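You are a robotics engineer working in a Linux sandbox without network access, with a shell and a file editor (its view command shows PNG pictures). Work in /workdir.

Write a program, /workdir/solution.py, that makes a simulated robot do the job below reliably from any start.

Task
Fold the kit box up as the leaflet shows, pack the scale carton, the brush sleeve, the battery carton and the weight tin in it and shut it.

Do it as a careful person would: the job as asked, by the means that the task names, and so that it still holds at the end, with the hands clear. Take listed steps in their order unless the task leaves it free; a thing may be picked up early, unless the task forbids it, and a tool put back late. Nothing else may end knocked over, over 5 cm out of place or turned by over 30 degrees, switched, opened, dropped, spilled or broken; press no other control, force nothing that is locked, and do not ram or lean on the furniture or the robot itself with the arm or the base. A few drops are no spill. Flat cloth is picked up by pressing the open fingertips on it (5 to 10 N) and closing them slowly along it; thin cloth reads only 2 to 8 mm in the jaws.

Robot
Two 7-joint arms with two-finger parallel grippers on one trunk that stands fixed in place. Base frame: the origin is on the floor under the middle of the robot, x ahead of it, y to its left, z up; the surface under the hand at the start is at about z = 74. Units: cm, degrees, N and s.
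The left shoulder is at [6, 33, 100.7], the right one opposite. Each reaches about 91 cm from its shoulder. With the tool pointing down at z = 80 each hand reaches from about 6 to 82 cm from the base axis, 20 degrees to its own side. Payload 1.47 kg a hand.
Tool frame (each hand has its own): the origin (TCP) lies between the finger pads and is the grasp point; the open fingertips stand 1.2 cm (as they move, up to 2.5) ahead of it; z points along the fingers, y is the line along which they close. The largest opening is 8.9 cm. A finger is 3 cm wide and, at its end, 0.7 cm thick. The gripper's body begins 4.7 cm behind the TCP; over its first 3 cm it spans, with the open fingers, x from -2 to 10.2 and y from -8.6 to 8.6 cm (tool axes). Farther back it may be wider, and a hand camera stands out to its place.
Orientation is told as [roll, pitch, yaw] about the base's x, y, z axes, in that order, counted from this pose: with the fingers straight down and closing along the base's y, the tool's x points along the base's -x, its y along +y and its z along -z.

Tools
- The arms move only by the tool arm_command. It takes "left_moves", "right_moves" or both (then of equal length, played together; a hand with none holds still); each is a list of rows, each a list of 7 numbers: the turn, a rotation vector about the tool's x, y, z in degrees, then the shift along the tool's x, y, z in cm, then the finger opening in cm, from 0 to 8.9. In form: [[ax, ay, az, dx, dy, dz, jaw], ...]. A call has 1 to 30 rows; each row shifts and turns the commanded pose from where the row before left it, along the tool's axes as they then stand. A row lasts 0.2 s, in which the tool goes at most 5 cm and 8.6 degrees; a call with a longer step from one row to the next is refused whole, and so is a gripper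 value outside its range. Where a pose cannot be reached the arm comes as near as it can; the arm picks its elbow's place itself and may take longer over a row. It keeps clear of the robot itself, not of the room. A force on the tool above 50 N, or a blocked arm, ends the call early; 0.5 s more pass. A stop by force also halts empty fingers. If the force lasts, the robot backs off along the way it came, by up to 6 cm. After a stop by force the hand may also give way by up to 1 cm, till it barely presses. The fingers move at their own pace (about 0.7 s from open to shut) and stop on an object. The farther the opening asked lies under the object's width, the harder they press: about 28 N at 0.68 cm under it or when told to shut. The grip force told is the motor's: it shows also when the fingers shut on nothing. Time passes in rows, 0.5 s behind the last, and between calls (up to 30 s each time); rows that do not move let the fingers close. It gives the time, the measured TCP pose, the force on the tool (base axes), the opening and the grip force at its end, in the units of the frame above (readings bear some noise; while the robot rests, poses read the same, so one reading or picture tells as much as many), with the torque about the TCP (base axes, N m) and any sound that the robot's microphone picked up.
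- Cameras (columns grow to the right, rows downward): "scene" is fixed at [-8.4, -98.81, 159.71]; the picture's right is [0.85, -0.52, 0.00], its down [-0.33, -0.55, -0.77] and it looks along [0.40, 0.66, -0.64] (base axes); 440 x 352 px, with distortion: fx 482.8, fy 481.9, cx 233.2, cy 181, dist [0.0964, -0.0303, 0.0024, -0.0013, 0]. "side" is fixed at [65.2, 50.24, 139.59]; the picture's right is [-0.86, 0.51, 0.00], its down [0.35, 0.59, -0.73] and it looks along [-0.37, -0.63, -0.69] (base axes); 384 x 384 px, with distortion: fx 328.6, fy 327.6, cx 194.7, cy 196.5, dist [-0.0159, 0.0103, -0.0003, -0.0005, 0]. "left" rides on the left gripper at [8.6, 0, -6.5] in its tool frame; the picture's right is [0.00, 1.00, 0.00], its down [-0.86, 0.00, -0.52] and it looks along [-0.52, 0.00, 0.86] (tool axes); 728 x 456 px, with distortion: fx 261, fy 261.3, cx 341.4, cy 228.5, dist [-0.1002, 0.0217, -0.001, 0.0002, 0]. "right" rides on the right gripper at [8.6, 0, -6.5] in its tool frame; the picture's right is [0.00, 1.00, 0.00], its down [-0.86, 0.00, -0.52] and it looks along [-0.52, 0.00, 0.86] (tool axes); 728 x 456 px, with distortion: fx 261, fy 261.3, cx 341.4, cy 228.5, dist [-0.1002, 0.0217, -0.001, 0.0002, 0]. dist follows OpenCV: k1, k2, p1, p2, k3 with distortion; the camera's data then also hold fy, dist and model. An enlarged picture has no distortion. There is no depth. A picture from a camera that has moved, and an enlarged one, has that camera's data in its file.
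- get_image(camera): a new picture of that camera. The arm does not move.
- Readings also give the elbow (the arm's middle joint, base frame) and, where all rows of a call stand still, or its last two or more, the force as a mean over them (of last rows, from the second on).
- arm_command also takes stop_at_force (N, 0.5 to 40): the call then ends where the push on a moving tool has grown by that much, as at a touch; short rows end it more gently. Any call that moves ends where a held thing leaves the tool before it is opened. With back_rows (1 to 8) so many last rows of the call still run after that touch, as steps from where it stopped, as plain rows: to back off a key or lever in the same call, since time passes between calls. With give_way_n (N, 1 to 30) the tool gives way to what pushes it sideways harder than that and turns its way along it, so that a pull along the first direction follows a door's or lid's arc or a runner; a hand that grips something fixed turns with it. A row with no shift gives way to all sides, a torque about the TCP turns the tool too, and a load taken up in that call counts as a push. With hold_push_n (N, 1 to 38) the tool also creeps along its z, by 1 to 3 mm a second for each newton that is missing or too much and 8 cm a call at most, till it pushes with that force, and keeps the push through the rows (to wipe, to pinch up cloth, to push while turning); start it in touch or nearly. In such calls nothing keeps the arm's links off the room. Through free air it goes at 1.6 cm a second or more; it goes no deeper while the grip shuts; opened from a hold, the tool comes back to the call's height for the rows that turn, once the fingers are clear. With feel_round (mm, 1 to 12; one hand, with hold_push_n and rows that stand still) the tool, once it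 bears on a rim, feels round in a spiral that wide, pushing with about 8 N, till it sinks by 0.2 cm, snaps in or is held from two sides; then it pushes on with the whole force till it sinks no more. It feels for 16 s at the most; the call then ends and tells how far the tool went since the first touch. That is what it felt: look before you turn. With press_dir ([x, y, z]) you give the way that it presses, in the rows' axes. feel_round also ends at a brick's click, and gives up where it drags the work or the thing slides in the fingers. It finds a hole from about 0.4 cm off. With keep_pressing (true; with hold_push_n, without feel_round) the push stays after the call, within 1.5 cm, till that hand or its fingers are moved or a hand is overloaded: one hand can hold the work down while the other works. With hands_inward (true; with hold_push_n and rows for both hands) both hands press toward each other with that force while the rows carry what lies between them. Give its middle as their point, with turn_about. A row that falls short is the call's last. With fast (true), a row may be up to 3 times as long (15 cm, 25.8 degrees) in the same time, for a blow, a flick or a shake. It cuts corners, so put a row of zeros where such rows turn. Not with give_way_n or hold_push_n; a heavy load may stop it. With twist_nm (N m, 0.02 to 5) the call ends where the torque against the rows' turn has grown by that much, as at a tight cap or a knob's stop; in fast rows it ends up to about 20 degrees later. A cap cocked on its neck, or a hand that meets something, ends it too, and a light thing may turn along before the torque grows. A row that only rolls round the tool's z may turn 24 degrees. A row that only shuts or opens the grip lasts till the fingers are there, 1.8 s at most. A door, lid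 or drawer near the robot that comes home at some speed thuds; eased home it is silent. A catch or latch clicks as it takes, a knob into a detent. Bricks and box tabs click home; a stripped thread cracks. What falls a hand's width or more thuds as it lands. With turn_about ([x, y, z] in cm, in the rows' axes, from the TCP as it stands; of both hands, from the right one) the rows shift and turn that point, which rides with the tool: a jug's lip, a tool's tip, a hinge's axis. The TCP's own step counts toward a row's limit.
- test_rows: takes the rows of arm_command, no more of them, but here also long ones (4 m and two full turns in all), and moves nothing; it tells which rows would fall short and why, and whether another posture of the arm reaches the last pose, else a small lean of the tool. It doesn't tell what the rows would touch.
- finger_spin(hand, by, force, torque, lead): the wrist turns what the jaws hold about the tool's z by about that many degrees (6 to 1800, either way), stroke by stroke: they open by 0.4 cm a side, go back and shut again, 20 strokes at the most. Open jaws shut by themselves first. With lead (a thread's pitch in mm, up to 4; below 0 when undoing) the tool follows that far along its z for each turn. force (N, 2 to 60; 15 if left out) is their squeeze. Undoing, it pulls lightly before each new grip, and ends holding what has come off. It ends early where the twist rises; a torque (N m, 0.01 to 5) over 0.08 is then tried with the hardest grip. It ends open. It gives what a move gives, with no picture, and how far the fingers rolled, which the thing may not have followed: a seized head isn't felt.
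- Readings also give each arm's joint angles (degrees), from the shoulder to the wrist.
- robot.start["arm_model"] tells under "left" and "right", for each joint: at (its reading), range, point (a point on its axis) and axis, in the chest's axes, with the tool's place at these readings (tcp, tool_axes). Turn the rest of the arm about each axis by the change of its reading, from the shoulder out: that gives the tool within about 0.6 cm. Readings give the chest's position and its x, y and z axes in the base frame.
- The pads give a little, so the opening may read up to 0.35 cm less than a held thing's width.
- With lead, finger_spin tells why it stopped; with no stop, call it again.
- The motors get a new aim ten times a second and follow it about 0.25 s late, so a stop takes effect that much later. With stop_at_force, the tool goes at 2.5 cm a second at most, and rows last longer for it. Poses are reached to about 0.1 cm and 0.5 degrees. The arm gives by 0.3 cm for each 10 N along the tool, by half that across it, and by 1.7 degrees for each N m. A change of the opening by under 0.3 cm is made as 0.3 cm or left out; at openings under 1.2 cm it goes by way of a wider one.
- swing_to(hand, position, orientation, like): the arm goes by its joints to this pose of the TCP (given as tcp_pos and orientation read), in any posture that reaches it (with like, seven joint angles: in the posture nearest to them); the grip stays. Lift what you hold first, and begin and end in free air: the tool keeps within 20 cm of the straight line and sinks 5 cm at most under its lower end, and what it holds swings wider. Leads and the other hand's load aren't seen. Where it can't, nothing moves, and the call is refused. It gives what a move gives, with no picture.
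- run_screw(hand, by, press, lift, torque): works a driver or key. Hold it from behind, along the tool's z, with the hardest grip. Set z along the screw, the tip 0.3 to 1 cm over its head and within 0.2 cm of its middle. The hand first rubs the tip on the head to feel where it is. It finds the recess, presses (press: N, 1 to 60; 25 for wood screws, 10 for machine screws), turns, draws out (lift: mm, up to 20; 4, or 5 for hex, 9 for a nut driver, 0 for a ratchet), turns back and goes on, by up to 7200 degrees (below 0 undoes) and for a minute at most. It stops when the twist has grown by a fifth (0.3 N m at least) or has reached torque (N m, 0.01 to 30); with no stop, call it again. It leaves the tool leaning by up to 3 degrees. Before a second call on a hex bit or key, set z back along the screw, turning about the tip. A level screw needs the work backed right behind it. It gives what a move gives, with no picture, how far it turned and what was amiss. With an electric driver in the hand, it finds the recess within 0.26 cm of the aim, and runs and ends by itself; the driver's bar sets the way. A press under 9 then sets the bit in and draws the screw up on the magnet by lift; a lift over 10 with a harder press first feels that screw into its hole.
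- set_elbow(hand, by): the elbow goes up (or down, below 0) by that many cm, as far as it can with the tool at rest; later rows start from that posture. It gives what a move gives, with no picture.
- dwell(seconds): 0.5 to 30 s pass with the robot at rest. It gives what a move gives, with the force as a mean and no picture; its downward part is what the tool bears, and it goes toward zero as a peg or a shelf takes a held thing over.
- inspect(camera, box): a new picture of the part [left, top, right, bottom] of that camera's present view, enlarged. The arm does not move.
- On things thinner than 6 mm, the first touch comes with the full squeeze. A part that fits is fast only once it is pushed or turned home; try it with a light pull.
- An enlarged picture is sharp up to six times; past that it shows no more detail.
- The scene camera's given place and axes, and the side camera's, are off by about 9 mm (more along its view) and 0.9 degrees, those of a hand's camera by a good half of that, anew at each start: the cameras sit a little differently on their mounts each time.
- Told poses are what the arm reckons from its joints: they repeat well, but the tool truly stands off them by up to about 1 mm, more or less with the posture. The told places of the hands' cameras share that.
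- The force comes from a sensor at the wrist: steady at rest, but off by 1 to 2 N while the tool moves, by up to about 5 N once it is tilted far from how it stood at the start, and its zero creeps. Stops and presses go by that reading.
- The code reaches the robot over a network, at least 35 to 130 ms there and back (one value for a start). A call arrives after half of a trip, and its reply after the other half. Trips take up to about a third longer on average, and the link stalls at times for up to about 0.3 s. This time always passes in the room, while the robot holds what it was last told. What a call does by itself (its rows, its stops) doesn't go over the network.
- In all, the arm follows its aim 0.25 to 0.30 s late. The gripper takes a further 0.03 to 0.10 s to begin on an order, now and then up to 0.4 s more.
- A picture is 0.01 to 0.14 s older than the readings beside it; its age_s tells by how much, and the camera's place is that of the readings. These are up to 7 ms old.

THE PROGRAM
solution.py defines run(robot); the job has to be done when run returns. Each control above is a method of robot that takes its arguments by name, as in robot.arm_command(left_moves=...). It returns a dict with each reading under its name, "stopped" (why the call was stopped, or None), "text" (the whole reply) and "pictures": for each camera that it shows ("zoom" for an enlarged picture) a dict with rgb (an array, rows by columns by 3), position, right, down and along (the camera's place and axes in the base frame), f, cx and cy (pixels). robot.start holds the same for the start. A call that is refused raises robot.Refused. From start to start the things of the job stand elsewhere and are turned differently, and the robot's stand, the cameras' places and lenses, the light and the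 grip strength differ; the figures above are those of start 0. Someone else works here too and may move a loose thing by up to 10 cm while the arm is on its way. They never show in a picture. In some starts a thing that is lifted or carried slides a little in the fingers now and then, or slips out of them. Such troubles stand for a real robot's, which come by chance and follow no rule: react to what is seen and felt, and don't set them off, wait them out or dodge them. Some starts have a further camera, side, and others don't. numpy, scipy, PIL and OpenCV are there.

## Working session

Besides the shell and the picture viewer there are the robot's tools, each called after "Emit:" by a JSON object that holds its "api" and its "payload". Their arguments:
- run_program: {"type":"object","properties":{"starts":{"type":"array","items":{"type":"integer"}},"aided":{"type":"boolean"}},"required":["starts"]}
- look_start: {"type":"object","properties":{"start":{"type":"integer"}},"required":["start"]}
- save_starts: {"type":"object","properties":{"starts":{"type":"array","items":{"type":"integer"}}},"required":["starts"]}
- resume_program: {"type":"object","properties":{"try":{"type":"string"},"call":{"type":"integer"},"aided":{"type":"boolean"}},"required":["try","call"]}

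Start 0 reads:
time: 0.0
left_tcp_pos: [40.83, 21.64, 106.58]
left_orientation: [0.0, 0.0, -0.1]
left_force: [0.0, 0.0, 0.0]
left_wrist_torque: [0.0, 0.0, 0.0]
left_grip_width: 8.88
left_gripper_force: 0.1
left_joint angles: [37.2, -22.8, -15.5, 122.2, -6.1, 79.9, -156.2]
left_elbow: [1.51, 38.19, 129.69]
right_tcp_pos: [44.07, -14.07, 105.73]
right_orientation: [0.1, 0.1, -0.1]
right_force: [0.0, 0.0, 0.0]
right_wrist_torque: [0.0, 0.0, 0.0]
right_grip_width: 8.88
right_gripper_force: 0.0
right_joint angles: [83.4, -17.4, -49.5, 113.1, -13.3, 78.8, -142.0]
right_elbow: [9.29, -38.9, 129.68]
chest position: [-0.02, 0.0, 100.69]
chest axes: [[1.0, 0.0004, 0.0], [-0.0004, 1.0, 0.0], [0.0, 0.0, 1.0]]
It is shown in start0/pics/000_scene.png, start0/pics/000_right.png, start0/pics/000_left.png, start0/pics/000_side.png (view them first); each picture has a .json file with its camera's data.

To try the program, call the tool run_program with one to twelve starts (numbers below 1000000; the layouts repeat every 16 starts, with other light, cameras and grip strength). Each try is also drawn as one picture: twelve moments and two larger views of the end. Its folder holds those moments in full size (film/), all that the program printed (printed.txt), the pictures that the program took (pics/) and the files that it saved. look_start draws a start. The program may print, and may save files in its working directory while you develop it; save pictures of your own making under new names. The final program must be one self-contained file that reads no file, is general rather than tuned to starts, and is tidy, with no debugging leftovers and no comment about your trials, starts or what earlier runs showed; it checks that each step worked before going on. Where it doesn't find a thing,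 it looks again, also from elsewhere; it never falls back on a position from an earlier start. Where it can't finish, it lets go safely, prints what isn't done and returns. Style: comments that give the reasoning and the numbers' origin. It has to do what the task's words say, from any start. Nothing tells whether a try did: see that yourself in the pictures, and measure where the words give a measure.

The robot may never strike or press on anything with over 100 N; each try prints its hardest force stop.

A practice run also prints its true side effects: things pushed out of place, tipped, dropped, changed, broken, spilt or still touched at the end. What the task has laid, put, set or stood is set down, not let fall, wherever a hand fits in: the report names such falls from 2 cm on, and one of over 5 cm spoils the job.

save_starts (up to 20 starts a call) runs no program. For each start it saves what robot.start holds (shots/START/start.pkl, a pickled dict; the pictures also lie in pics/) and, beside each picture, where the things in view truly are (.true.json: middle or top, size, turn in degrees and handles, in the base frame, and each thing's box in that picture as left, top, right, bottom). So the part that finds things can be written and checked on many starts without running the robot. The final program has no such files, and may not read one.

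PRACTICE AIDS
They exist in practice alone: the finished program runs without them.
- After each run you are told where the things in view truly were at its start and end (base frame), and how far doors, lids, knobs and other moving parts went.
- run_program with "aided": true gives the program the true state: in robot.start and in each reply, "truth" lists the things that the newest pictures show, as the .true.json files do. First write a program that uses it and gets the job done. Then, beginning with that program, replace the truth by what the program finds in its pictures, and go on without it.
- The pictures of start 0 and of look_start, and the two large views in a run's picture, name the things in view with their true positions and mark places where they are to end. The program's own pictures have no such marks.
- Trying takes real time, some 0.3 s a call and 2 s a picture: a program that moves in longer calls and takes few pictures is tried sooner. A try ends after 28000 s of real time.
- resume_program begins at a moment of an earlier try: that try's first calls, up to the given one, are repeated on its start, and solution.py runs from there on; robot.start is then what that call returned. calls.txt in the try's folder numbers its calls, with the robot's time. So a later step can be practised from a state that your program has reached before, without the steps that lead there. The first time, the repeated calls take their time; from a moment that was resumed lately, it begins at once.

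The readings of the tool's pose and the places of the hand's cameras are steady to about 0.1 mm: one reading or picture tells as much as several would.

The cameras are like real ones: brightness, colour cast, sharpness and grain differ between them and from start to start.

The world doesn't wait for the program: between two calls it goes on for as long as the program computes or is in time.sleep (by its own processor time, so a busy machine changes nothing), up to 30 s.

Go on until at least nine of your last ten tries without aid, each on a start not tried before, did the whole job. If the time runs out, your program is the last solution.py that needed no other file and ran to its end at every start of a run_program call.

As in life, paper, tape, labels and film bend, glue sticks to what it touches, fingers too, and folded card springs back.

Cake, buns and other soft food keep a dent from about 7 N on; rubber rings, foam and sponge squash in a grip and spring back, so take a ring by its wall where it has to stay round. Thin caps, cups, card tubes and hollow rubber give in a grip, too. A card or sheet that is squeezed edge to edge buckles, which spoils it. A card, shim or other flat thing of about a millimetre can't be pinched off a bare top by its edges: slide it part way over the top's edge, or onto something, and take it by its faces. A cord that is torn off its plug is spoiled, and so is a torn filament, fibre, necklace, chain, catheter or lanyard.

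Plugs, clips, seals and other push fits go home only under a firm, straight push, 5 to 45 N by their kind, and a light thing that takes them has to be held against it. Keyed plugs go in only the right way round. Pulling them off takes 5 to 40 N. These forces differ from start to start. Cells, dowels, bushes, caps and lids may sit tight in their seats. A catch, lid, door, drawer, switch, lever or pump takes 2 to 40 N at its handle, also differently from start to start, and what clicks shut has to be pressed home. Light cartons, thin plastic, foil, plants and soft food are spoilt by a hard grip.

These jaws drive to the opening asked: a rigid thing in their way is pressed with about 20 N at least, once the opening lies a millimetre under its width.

```bash
cd /workdir; ls -laR . | head -50; nproc; free -g; python3 -V
```

```text
.:
total 16
drwxr-xr-x  4 agent agent 4096 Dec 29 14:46 .
drwxr-xr-x 22 root  root  4096 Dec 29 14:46 ..
drwxr-xr-x  2 agent agent 4096 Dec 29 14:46 pics
drwxr-xr-x  3 agent agent 4096 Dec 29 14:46 start0

./pics:
total 8
drwxr-xr-x 2 agent agent 4096 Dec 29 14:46 .
drwxr-xr-x 4 agent agent 4096 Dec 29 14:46 ..

./start0:
total 12
drwxr-xr-x 3 agent agent 4096 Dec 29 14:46 .
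drwxr-xr-x 4 agent agent 4096 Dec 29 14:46 ..
drwxr-xr-x 2 agent agent 4096 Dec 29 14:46 pics

./start0/pics:
total 1456
drwxr-xr-x 2 agent agent   4096 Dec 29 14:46 .
drwxr-xr-x 3 agent agent   4096 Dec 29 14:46 ..
-rw-r--r-- 1 agent agent    270 Jan  1  1970 000_left.json
-rw-r--r-- 1 agent agent 496909 Jan  1  1970 000_left.png
-rw-r--r-- 1 agent agent    273 Jan  1  1970 000_right.json
-rw-r--r-- 1 agent agent 473827 Jan  1  1970 000_right.png
-rw-r--r-- 1 agent agent    275 Jan  1  1970 000_scene.json
-rw-r--r-- 1 agent agent 227235 Jan  1  1970 000_scene.png
-rw-r--r-- 1 agent agent    273 Jan  1  1970 000_side.json
-rw-r--r-- 1 agent agent 259254 Jan  1  1970 000_side.png
2
               total        used        free      shared  buff/cache   available
Mem:               3           0           3           0           0           3
Swap:              0           0           0
Python 3.13.15
```

View /workdir/start0/pics/000_scene.png

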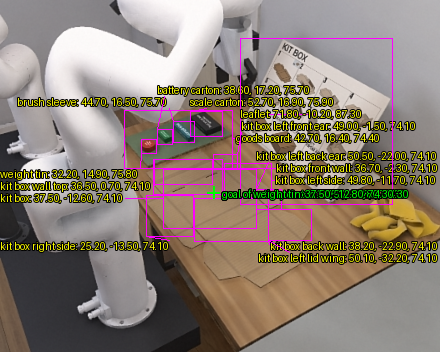

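View /workdir/start0/pics/000_right.png

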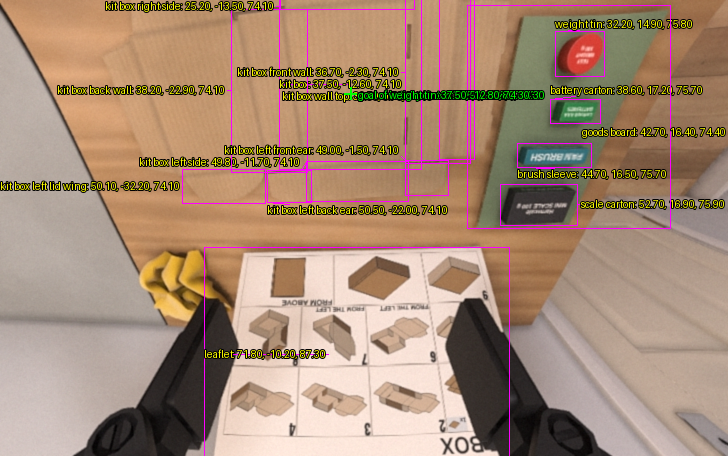

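View /workdir/start0/pics/000_left.png

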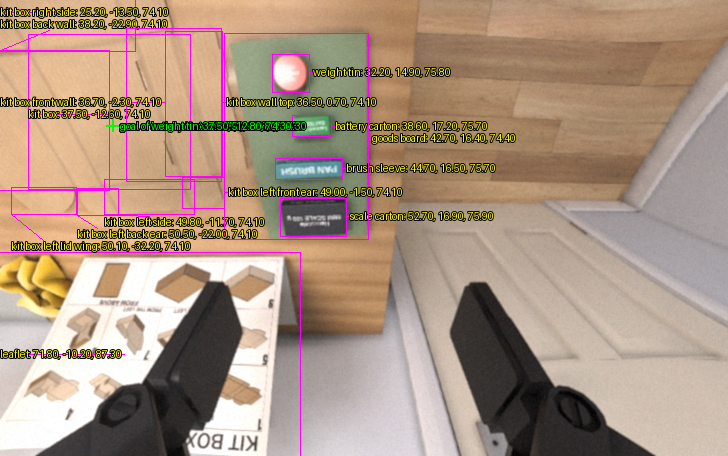

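View /workdir/start0/pics/000_side.png

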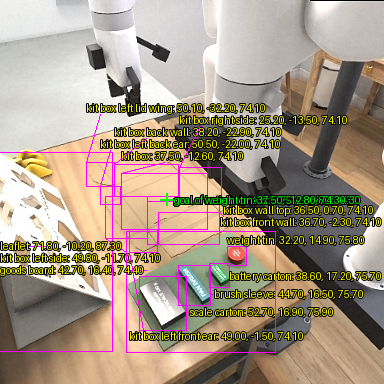

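Emit:
{"api": "save_starts", "payload": {"starts": [0,1,2,3,4,5,6,7,8,9,10,11,12,13,14,15]}}

```text
shots/0: start.pkl, pics/000_scene.true.json, pics/000_right.true.json, pics/000_left.true.json, pics/000_side.true.json
shots/1: start.pkl, pics/000_scene.true.json, pics/000_right.true.json, pics/000_left.true.json, pics/000_side.true.json
shots/2: start.pkl, pics/000_scene.true.json, pics/000_right.true.json, pics/000_left.true.json, pics/000_side.true.json
shots/3: start.pkl, pics/000_scene.true.json, pics/000_right.true.json, pics/000_left.true.json, pics/000_side.true.json
shots/4: start.pkl, pics/000_scene.true.json, pics/000_right.true.json, pics/000_left.true.json, pics/000_side.true.json
shots/5: start.pkl, pics/000_scene.true.json, pics/000_right.true.json, pics/000_left.true.json, pics/000_side.true.json
shots/6: start.pkl, pics/000_scene.true.json, pics/000_right.true.json, pics/000_left.true.json, pics/000_side.true.json
shots/7: start.pkl, pics/000_scene.true.json, pics/000_right.true.json, pics/000_left.true.json, pics/000_side.true.json
shots/8: start.pkl, pics/000_scene.true.json, pics/000_right.true.json, pics/000_left.true.json, pics/000_side.true.json
shots/9: start.pkl, pics/000_scene.true.json, pics/000_right.true.json, pics/000_left.true.json, pics/000_side.true.json
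shots/10: start.pkl, pics/000_scene.true.json, pics/000_right.true.json, pics/000_left.true.json, pics/000_side.true.json
shots/11: start.pkl, pics/000_scene.true.json, pics/000_right.true.json, pics/000_left.true.json, pics/000_side.true.json
shots/12: start.pkl, pics/000_scene.true.json, pics/000_right.true.json, pics/000_left.true.json, pics/000_side.true.json
shots/13: start.pkl, pics/000_scene.true.json, pics/000_right.true.json, pics/000_left.true.json, pics/000_side.true.json
shots/14: start.pkl, pics/000_scene.true.json, pics/000_right.true.json, pics/000_left.true.json, pics/000_side.true.json
shots/15: start.pkl, pics/000_scene.true.json, pics/000_right.true.json, pics/000_left.true.json, pics/000_side.true.json
```

```bash
cd /workdir; cat start0/pics/*.json
```

```text
{"position": [32.23, 21.71, 113.12], "right": [0.0004, 1.0, 0.0011], "down": [0.8563, -0.001, 0.5165], "along": [0.5165, 0.0008, -0.8563], "f": 261.0, "cx": 341.4, "cy": 228.5, "fy": 261.3, "dist": [-0.1002, 0.0217, -0.001, 0.0002, 0], "model": "radial", "age_s": 0.043}{"position": [35.46, -14.07, 112.24], "right": [-0.0003, 1.0, 0.0031], "down": [0.8571, -0.0013, 0.5151], "along": [0.5151, 0.0028, -0.8571], "f": 261.0, "cx": 341.4, "cy": 228.5, "fy": 261.3, "dist": [-0.1002, 0.0217, -0.001, 0.0002, 0], "model": "radial", "age_s": 0.044}{"position": [-8.4, -98.81, 159.71], "right": [0.8547, -0.5191, 0.0], "down": [-0.3332, -0.5486, -0.7669], "along": [0.3981, 0.6554, -0.6418], "f": 482.8, "cx": 233.2, "cy": 181.0, "fy": 481.9, "dist": [0.0964, -0.0303, 0.0024, -0.0013, 0], "model": "radial", "age_s": 0.054}{"position": [65.2, 50.24, 139.59], "right": [-0.8618, 0.5072, 0.0], "down": [0.348, 0.5914, -0.7275], "along": [-0.3689, -0.627, -0.6862], "f": 328.6, "cx": 194.7, "cy": 196.5, "fy": 327.6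, "dist": [-0.0159, 0.0103, -0.0003, -0.0005, 0], "model": "radial", "age_s": 0.076}
```

```bash
cd /workdir; ls shots/0 shots/0/pics; cat shots/0/pics/000_scene.true.json; echo; cat shots/0/pics/000_right.true.json; python3 -c "
import pickle
d=pickle.load(open('shots/0/start.pkl','rb'))
for k,v in d.items():
    if k=='pictures':
        for c,p in v.items(): print(c,{a:(b if a!='rgb' else b.shape) for a,b in p.items()})
    else: print(k,repr(v))
"
```

```text
shots/0:
pics
start.pkl

shots/0/pics:
000_left.json
000_left.png
000_left.true.json
000_right.json
000_right.png
000_right.true.json
000_scene.json
000_scene.png
000_scene.true.json
000_side.json
000_side.png
000_side.true.json
{"time_s": 0.0, "things": [{"name": "kit box", "centre": [37.5, -12.6, 74.1], "size": [19.3, 15.3, 0.3], "yaw": -176.0, "tilt": 0, "foot_top_z": [74.0, 74.3], "box": [163, 169, 256, 228]}, {"name": "scale carton", "centre": [52.7, 16.9, 75.9], "size": [10.0, 5.6, 2.1], "yaw": -87.0, "tilt": 0, "foot_top_z": [74.9, 77.0], "box": [190, 111, 222, 136]}, {"name": "kit box inside", "top": [37.5, -12.8, 74.3], "size": [16.6, 11.6], "yaw": -176.0}, {"name": "brush sleeve", "centre": [44.7, 16.5, 75.7], "size": [9.6, 2.2, 1.7], "yaw": -87.0, "tilt": 0, "foot_top_z": [74.9, 76.6], "box": [173, 121, 194, 142]}, {"name": "battery carton", "centre": [38.6, 17.2, 75.7], "size": [4.8, 2.4, 1.7], "yaw": -87.0, "tilt": 0, "foot_top_z": [74.9, 76.6], "box": [157, 129, 172, 144]}, {"name": "weight tin", "centre": [32.2, 14.9, 75.8], "size": [4.2, 4.2, 1.9], "yaw": -87.0, "tilt": 0, "foot_top_z": [74.9, 76.8], "box": [141, 139, 156, 153]}, {"name": "kit box left side", "centre": [49.8, -11.7, 74.1], "moves": "turns", "axis": [0.07, -1.0, 0.0], "pivot": [47.1, -11.9, 74.1], "now": 0.0, "shut_open": [90.0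, 0.0], "box": [224, 163, 271, 197]}, {"name": "goods board", "centre": [42.7, 16.4, 74.4], "size": [17.0, 29.0, 0.9], "yaw": -87.0, "tilt": 0, "foot_top_z": [74.0, 74.9], "box": [124, 110, 232, 168]}, {"name": "kit box left back ear", "centre": [50.5, -22.0, 74.1], "handles": [[49.6, -24.3, 74.1]], "moves": "turns", "axis": [-1.0, -0.07, 0.0], "pivot": [50.3, -19.0, 74.1], "now": 0.0, "shut_open": [90.0, 0.0], "box": [256, 189, 281, 209]}, {"name": "kit box back wall", "centre": [38.2, -22.9, 74.1], "moves": "turns", "axis": [-1.0, -0.07, 0.0], "pivot": [38.0, -20.2, 74.1], "now": -0.0, "shut_open": [90.0, 0.0], "box": [194, 198, 268, 241]}, {"name": "kit box left front ear", "centre": [49.0, -1.5, 74.1], "handles": [[47.8, 0.7, 74.1]], "moves": "turns", "axis": [1.0, 0.07, 0.0], "pivot": [49.3, -4.4, 74.1], "now": -0.0, "shut_open": [90.0, 0.0], "box": [213, 154, 237, 169]}, {"name": "kit box front wall", "centre": [36.7, -2.3, 74.1], "moves": "turns", "axis": [1.0, 0.07, 0.0], "pivot": [36.9, -5.0, 74.1], "now": -0.0, "shut_open": [90.0, 0.0], "box": [153, 159, 222, 194]}, {"name": "kit box wall top", "centre": [36.5, 0.7, 74.1], "moves": "turns", "axis": [1.0, 0.07, 0.0], "pivot": [36.6, 0.3, 74.1], "now": -0.0, "shut_open": [90.0, 0.0], "box": [154, 159, 212, 184]}, {"name": "leaflet", "centre": [71.8, -10.2, 87.3], "size": [42.0, 19.3, 26.5], "yaw": -88.0, "tilt": 0, "foot_top_z": [74.0, 100.5], "box": [240, 38, 392, 204]}, {"name": "kit box right side", "centre": [25.2, -13.5, 74.1], "moves": "turns", "axis": [-0.07, 1.0, 0.0], "pivot": [27.8, -13.3, 74.1], "now": 0.0, "shut_open": [90.0, 0.0], "box": [146, 195, 193, 236]}, {"name": "kit box left lid wing", "centre": [50.1, -32.2, 74.1], "handles": [[51.9, -33.4, 74.1]], "moves": "turns", "axis": [0.07, -1.0, 0.0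], "pivot": [48.1, -32.0, 74.1], "now": 0.0, "shut_open": [90.0, 0.0], "box": [268, 209, 311, 240]}]}
{"time_s": 0.0, "things": [{"name": "kit box", "centre": [37.5, -12.6, 74.1], "size": [19.3, 15.3, 0.3], "yaw": -176.0, "tilt": 0, "foot_top_z": [74.0, 74.3], "box": [279, -3, 421, 169]}, {"name": "scale carton", "centre": [52.7, 16.9, 75.9], "size": [10.0, 5.6, 2.1], "yaw": -87.0, "tilt": 0, "foot_top_z": [74.9, 77.0], "box": [500, 184, 577, 225]}, {"name": "kit box inside", "top": [37.5, -12.8, 74.3], "size": [16.6, 11.6], "yaw": -176.0}, {"name": "brush sleeve", "centre": [44.7, 16.5, 75.7], "size": [9.6, 2.2, 1.7], "yaw": -87.0, "tilt": 0, "foot_top_z": [74.9, 76.6], "box": [517, 143, 591, 167]}, {"name": "battery carton", "centre": [38.6, 17.2, 75.7], "size": [4.8, 2.4, 1.7], "yaw": -87.0, "tilt": 0, "foot_top_z": [74.9, 76.6], "box": [550, 99, 600, 123]}, {"name": "weight tin", "centre": [32.2, 14.9, 75.8], "size": [4.2, 4.2, 1.9], "yaw": -87.0, "tilt": 0, "foot_top_z": [74.9, 76.8], "box": [555, 31, 604, 76]}, {"name": "kit box left side", "centre": [49.8, -11.7, 74.1], "moves": "turns", "axis": [0.07, -1.0, 0.0], "pivot": [47.1, -11.9, 74.1], "now": 0.0, "shut_open": [90.0, 0.0], "box": [306, 161, 408, 201]}, {"name": "goods board", "centre": [42.7, 16.4, 74.4], "size": [17.0, 29.0, 0.9], "yaw": -87.0, "tilt": 0, "foot_top_z": [74.0, 74.9], "box": [467, 5, 670, 228]}, {"name": "kit box left back ear", "centre": [50.5, -22.0, 74.1], "handles": [[49.6, -24.3, 74.1]], "moves": "turns", "axis": [-1.0, -0.07, 0.0], "pivot": [50.3, -19.0, 74.1], "now": 0.0, "shut_open": [90.0, 0.0], "box": [267, 170, 311, 202]}, {"name": "kit box back wall", "centre": [38.2, -22.9, 74.1], "moves": "turns", "axis": [-1.0, -0.07, 0.0], "pivot": [38.0, -20.2, 74.1], "now": -0.0, "shut_open":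 [90.0, 0.0], "box": [231, 9, 307, 172]}, {"name": "kit box left front ear", "centre": [49.0, -1.5, 74.1], "handles": [[47.8, 0.7, 74.1]], "moves": "turns", "axis": [1.0, 0.07, 0.0], "pivot": [49.3, -4.4, 74.1], "now": -0.0, "shut_open": [90.0, 0.0], "box": [405, 160, 448, 195]}, {"name": "kit box front wall", "centre": [36.7, -2.3, 74.1], "moves": "turns", "axis": [1.0, 0.07, 0.0], "pivot": [36.9, -5.0, 74.1], "now": -0.0, "shut_open": [90.0, 0.0], "box": [405, -7, 470, 163]}, {"name": "kit box wall top", "centre": [36.5, 0.7, 74.1], "moves": "turns", "axis": [1.0, 0.07, 0.0], "pivot": [36.6, 0.3, 74.1], "now": -0.0, "shut_open": [90.0, 0.0], "box": [439, -2, 474, 159]}, {"name": "leaflet", "centre": [71.8, -10.2, 87.3], "size": [42.0, 19.3, 26.5], "yaw": -88.0, "tilt": 0, "foot_top_z": [74.0, 100.5], "box": [204, 247, 509, 461]}, {"name": "kit box right side", "centre": [25.2, -13.5, 74.1], "moves": "turns", "axis": [-0.07, 1.0, 0.0], "pivot": [27.8, -13.3, 74.1], "now": 0.0, "shut_open": [90.0, 0.0], "box": [280, -21, 414, 9]}, {"name": "kit box left lid wing", "centre": [50.1, -32.2, 74.1], "handles": [[51.9, -33.4, 74.1]], "moves": "turns", "axis": [0.07, -1.0, 0.0], "pivot": [48.1, -32.0, 74.1], "now": 0.0, "shut_open": [90.0, 0.0], "box": [182, 169, 265, 203]}]}stopped None
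text 'time: 0.0\nleft_tcp_pos: [40.83, 21.64, 106.58]\nleft_orientation: [0.0, 0.0, -0.1]\nleft_force: [0.0, 0.0, 0.0]\nleft_wrist_torque: [0.0, 0.0, 0.0]\nleft_grip_width: 8.88\nleft_gripper_force: 0.1\nleft_joint angles: [37.2, -22.8, -15.5, 122.2, -6.1, 79.9, -156.2]\nleft_elbow: [1.51, 38.19, 129.69]\nright_tcp_pos: [44.07, -14.07, 105.73]\nright_orientation: [0.1, 0.1, -0.1]\nright_force: [0.0, 0.0, 0.0]\nright_wrist_torque: [0.0, 0.0, 0.0]\nright_grip_width: 8.88\nright_gripper_force: 0.0\nright_joint angles: [83.4, -17.4, -49.5, 113.1, -13.3, 78.8, -142.0]\nright_elbow: [9.29, -38.9, 129.68]\nchest position: [-0.02, 0.0, 100.69]\nchest axes: [[1.0, 0.0004, 0.0], [-0.0004, 1.0, 0.0], [0.0, 0.0, 1.0]]'
time 0.0
left_tcp_pos [40.83, 21.64, 106.58]
left_orientation [0.0, 0.0, -0.1]
left_force [0.0, 0.0, 0.0]
left_wrist_torque [0.0, 0.0, 0.0]
left_grip_width 8.88
left_gripper_force 0.1
left_joint angles [37.2, -22.8, -15.5, 122.2, -6.1, 79.9, -156.2]
left_elbow [1.51, 38.19, 129.69]
right_tcp_pos [44.07, -14.07, 105.73]
right_orientation [0.1, 0.1, -0.1]
right_force [0.0, 0.0, 0.0]
right_wrist_torque [0.0, 0.0, 0.0]
right_grip_width 8.88
right_gripper_force 0.0
right_joint angles [83.4, -17.4, -49.5, 113.1, -13.3, 78.8, -142.0]
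right_elbow [9.29, -38.9, 129.68]
chest position [-0.02, 0.0, 100.69]
chest axes [[1.0, 0.0004, 0.0], [-0.0004, 1.0, 0.0], [0.0, 0.0, 1.0]]
scene {'position': array([ -8.4 , -98.81, 159.71]), 'right': array([ 0.8547, -0.5191,  0.    ]), 'down': array([-0.3332, -0.5486, -0.7669]), 'along': array([ 0.3981,  0.6554, -0.6418]), 'f': 482.8, 'cx': 233.2, 'cy': 181.0, 'fy': 481.9, 'dist': array([ 0.0964, -0.0303,  0.0024, -0.0013,  0.    ]), 'model': 'radial', 'age_s': 0.054, 'rgb': (352, 440, 3)}
right {'position': array([ 35.46, -14.07, 112.24]), 'right': array([-3.0e-04,  1.0e+00,  3.1e-03]), 'down': array([ 0.8571, -0.0013,  0.5151]), 'along': array([ 0.5151,  0.0028, -0.8571]), 'f': 261.0, 'cx': 341.4, 'cy': 228.5, 'fy': 261.3, 'dist': array([-0.1002,  0.0217, -0.001 ,  0.0002,  0.    ]), 'model': 'radial', 'age_s': 0.044, 'rgb': (456, 728, 3)}
left {'position': array([ 32.23,  21.71, 113.12]), 'right': array([4.0e-04, 1.0e+00, 1.1e-03]), 'down': array([ 0.8563, -0.001 ,  0.5165]), 'along': array([ 5.165e-01,  8.000e-04, -8.563e-01]), 'f': 261.0, 'cx': 341.4, 'cy': 228.5, 'fy': 261.3, 'dist': array([-0.1002,  0.0217, -0.001 ,  0.0002,  0.    ]), 'model': 'radial', 'age_s': 0.043, 'rgb': (456, 728, 3)}
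side {'position': array([ 65.2 ,  50.24, 139.59]), 'right': array([-0.8618,  0.5072,  0.    ]), 'down': array([ 0.348 ,  0.5914, -0.7275]), 'along': array([-0.3689, -0.627 , -0.6862]), 'f': 328.6, 'cx': 194.7, 'cy': 196.5, 'fy': 327.6, 'dist': array([-0.0159,  0.0103, -0.0003, -0.0005,  0.    ]), 'model': 'radial', 'age_s': 0.076, 'rgb': (384, 384, 3)}
arm_model {'left': {'at': [37.2, -22.8, -15.5, 122.18, -6.07, 79.94, -156.2], 'range': [[-175.0, 175.0], [-116.0, 118.0], [-175.0, 175.0], [-3.0, 181.0], [-175.0, 175.0], [-95.0, 178.0], [-175.0, 175.0]], 'point': [[6.0, 33.0, 0.0], [6.0, 33.0, 0.0], [-3.05, 39.87, 27.01], [1.52, 38.16, 28.97], [33.91, 24.69, 30.57], [33.91, 24.69, 30.57], [40.85, 21.62, 20.87]], 'axis': [[0.0, 0.0, -1.0], [0.6045, 0.7966, 0.0], [0.3087, -0.2343, -0.9218], [0.3863, 0.9165, -0.1036], [-0.9001, 0.3991, 0.1749], [0.4055, 0.9141, 0.0005], [0.0001, -0.0005, 1.0]], 'slides': [False, False, False, False, False, False, False], 'tcp': [40.85, 21.62, 5.89], 'tool_axes': [[-1.0, 0.0021, 0.0001], [0.0021, 1.0, 0.0005], [-0.0001, 0.0005, -1.0]]}, 'right': {'at': [83.44, -17.45, -49.5, 113.06, -13.27, 78.78, -142.01], 'range': [[-175.0, 175.0], [-116.0, 118.0], [-175.0, 175.0], [-3.0, 181.0], [-175.0, 175.0], [-95.0, 178.0], [-175.0, 175.0]], 'point': [[6.0, -33.0, 0.0], [6.0, -33.0, 0.0], [5.0, -41.73, 27.95], [9.33, -38.95, 28.97], [38.09, -18.81, 29.71], [38.09, -18.81, 29.71], [44.07, -14.12, 20.01]], 'axis': [[0.0, 0.0, 1.0], [-0.9935, 0.1142, 0.0], [-0.0342, -0.2979, 0.954], [-0.5624, 0.7948, 0.228], [0.7735, 0.6031, -0.1945], [-0.6144, 0.789, 0.0029], [-0.0018, 0.0024, -1.0]], 'slides': [False, False, False, False, False, False, False], 'tcp': [44.04, -14.08, 5.03], 'tool_axes': [[-1.0, 0.0014, 0.0018], [0.0014, 1.0, 0.0024], [-0.0018, 0.0024, -1.0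]]}}
```

```bash
cd /workdir; mkdir -p v; python3 -c "
from PIL import Image
ims=[Image.open(f'shots/{i}/pics/000_scene.png') for i in range(16)]
W=Image.new('RGB',(440*4,352*4))
for i,im in enumerate(ims): W.paste(im.resize((440,352)),((i%4)*440,(i//4)*352))
W.save('v/scenes.png'); print([im.size for im in ims])
ims=[Image.open(f'shots/{i}/pics/000_right.png') for i in range(16)]
W=Image.new('RGB',(485*4,304*4))
for i,im in enumerate(ims): W.paste(im.resize((485,304)),((i%4)*485,(i//4)*304))
W.save('v/rights.png'); print([im.size for im in ims])
"
```

```text
[(440, 352), (440, 352), (440, 352), (440, 352), (440, 352), (440, 352), (440, 352), (440, 352), (440, 352), (440, 352), (440, 352), (440, 352), (440, 352), (440, 352), (440, 352), (440, 352)]
[(728, 456), (728, 456), (728, 456), (728, 456), (728, 456), (728, 456), (728, 456), (728, 456), (728, 456), (728, 456), (728, 456), (728, 456), (728, 456), (728, 456), (728, 456), (728, 456)]
```

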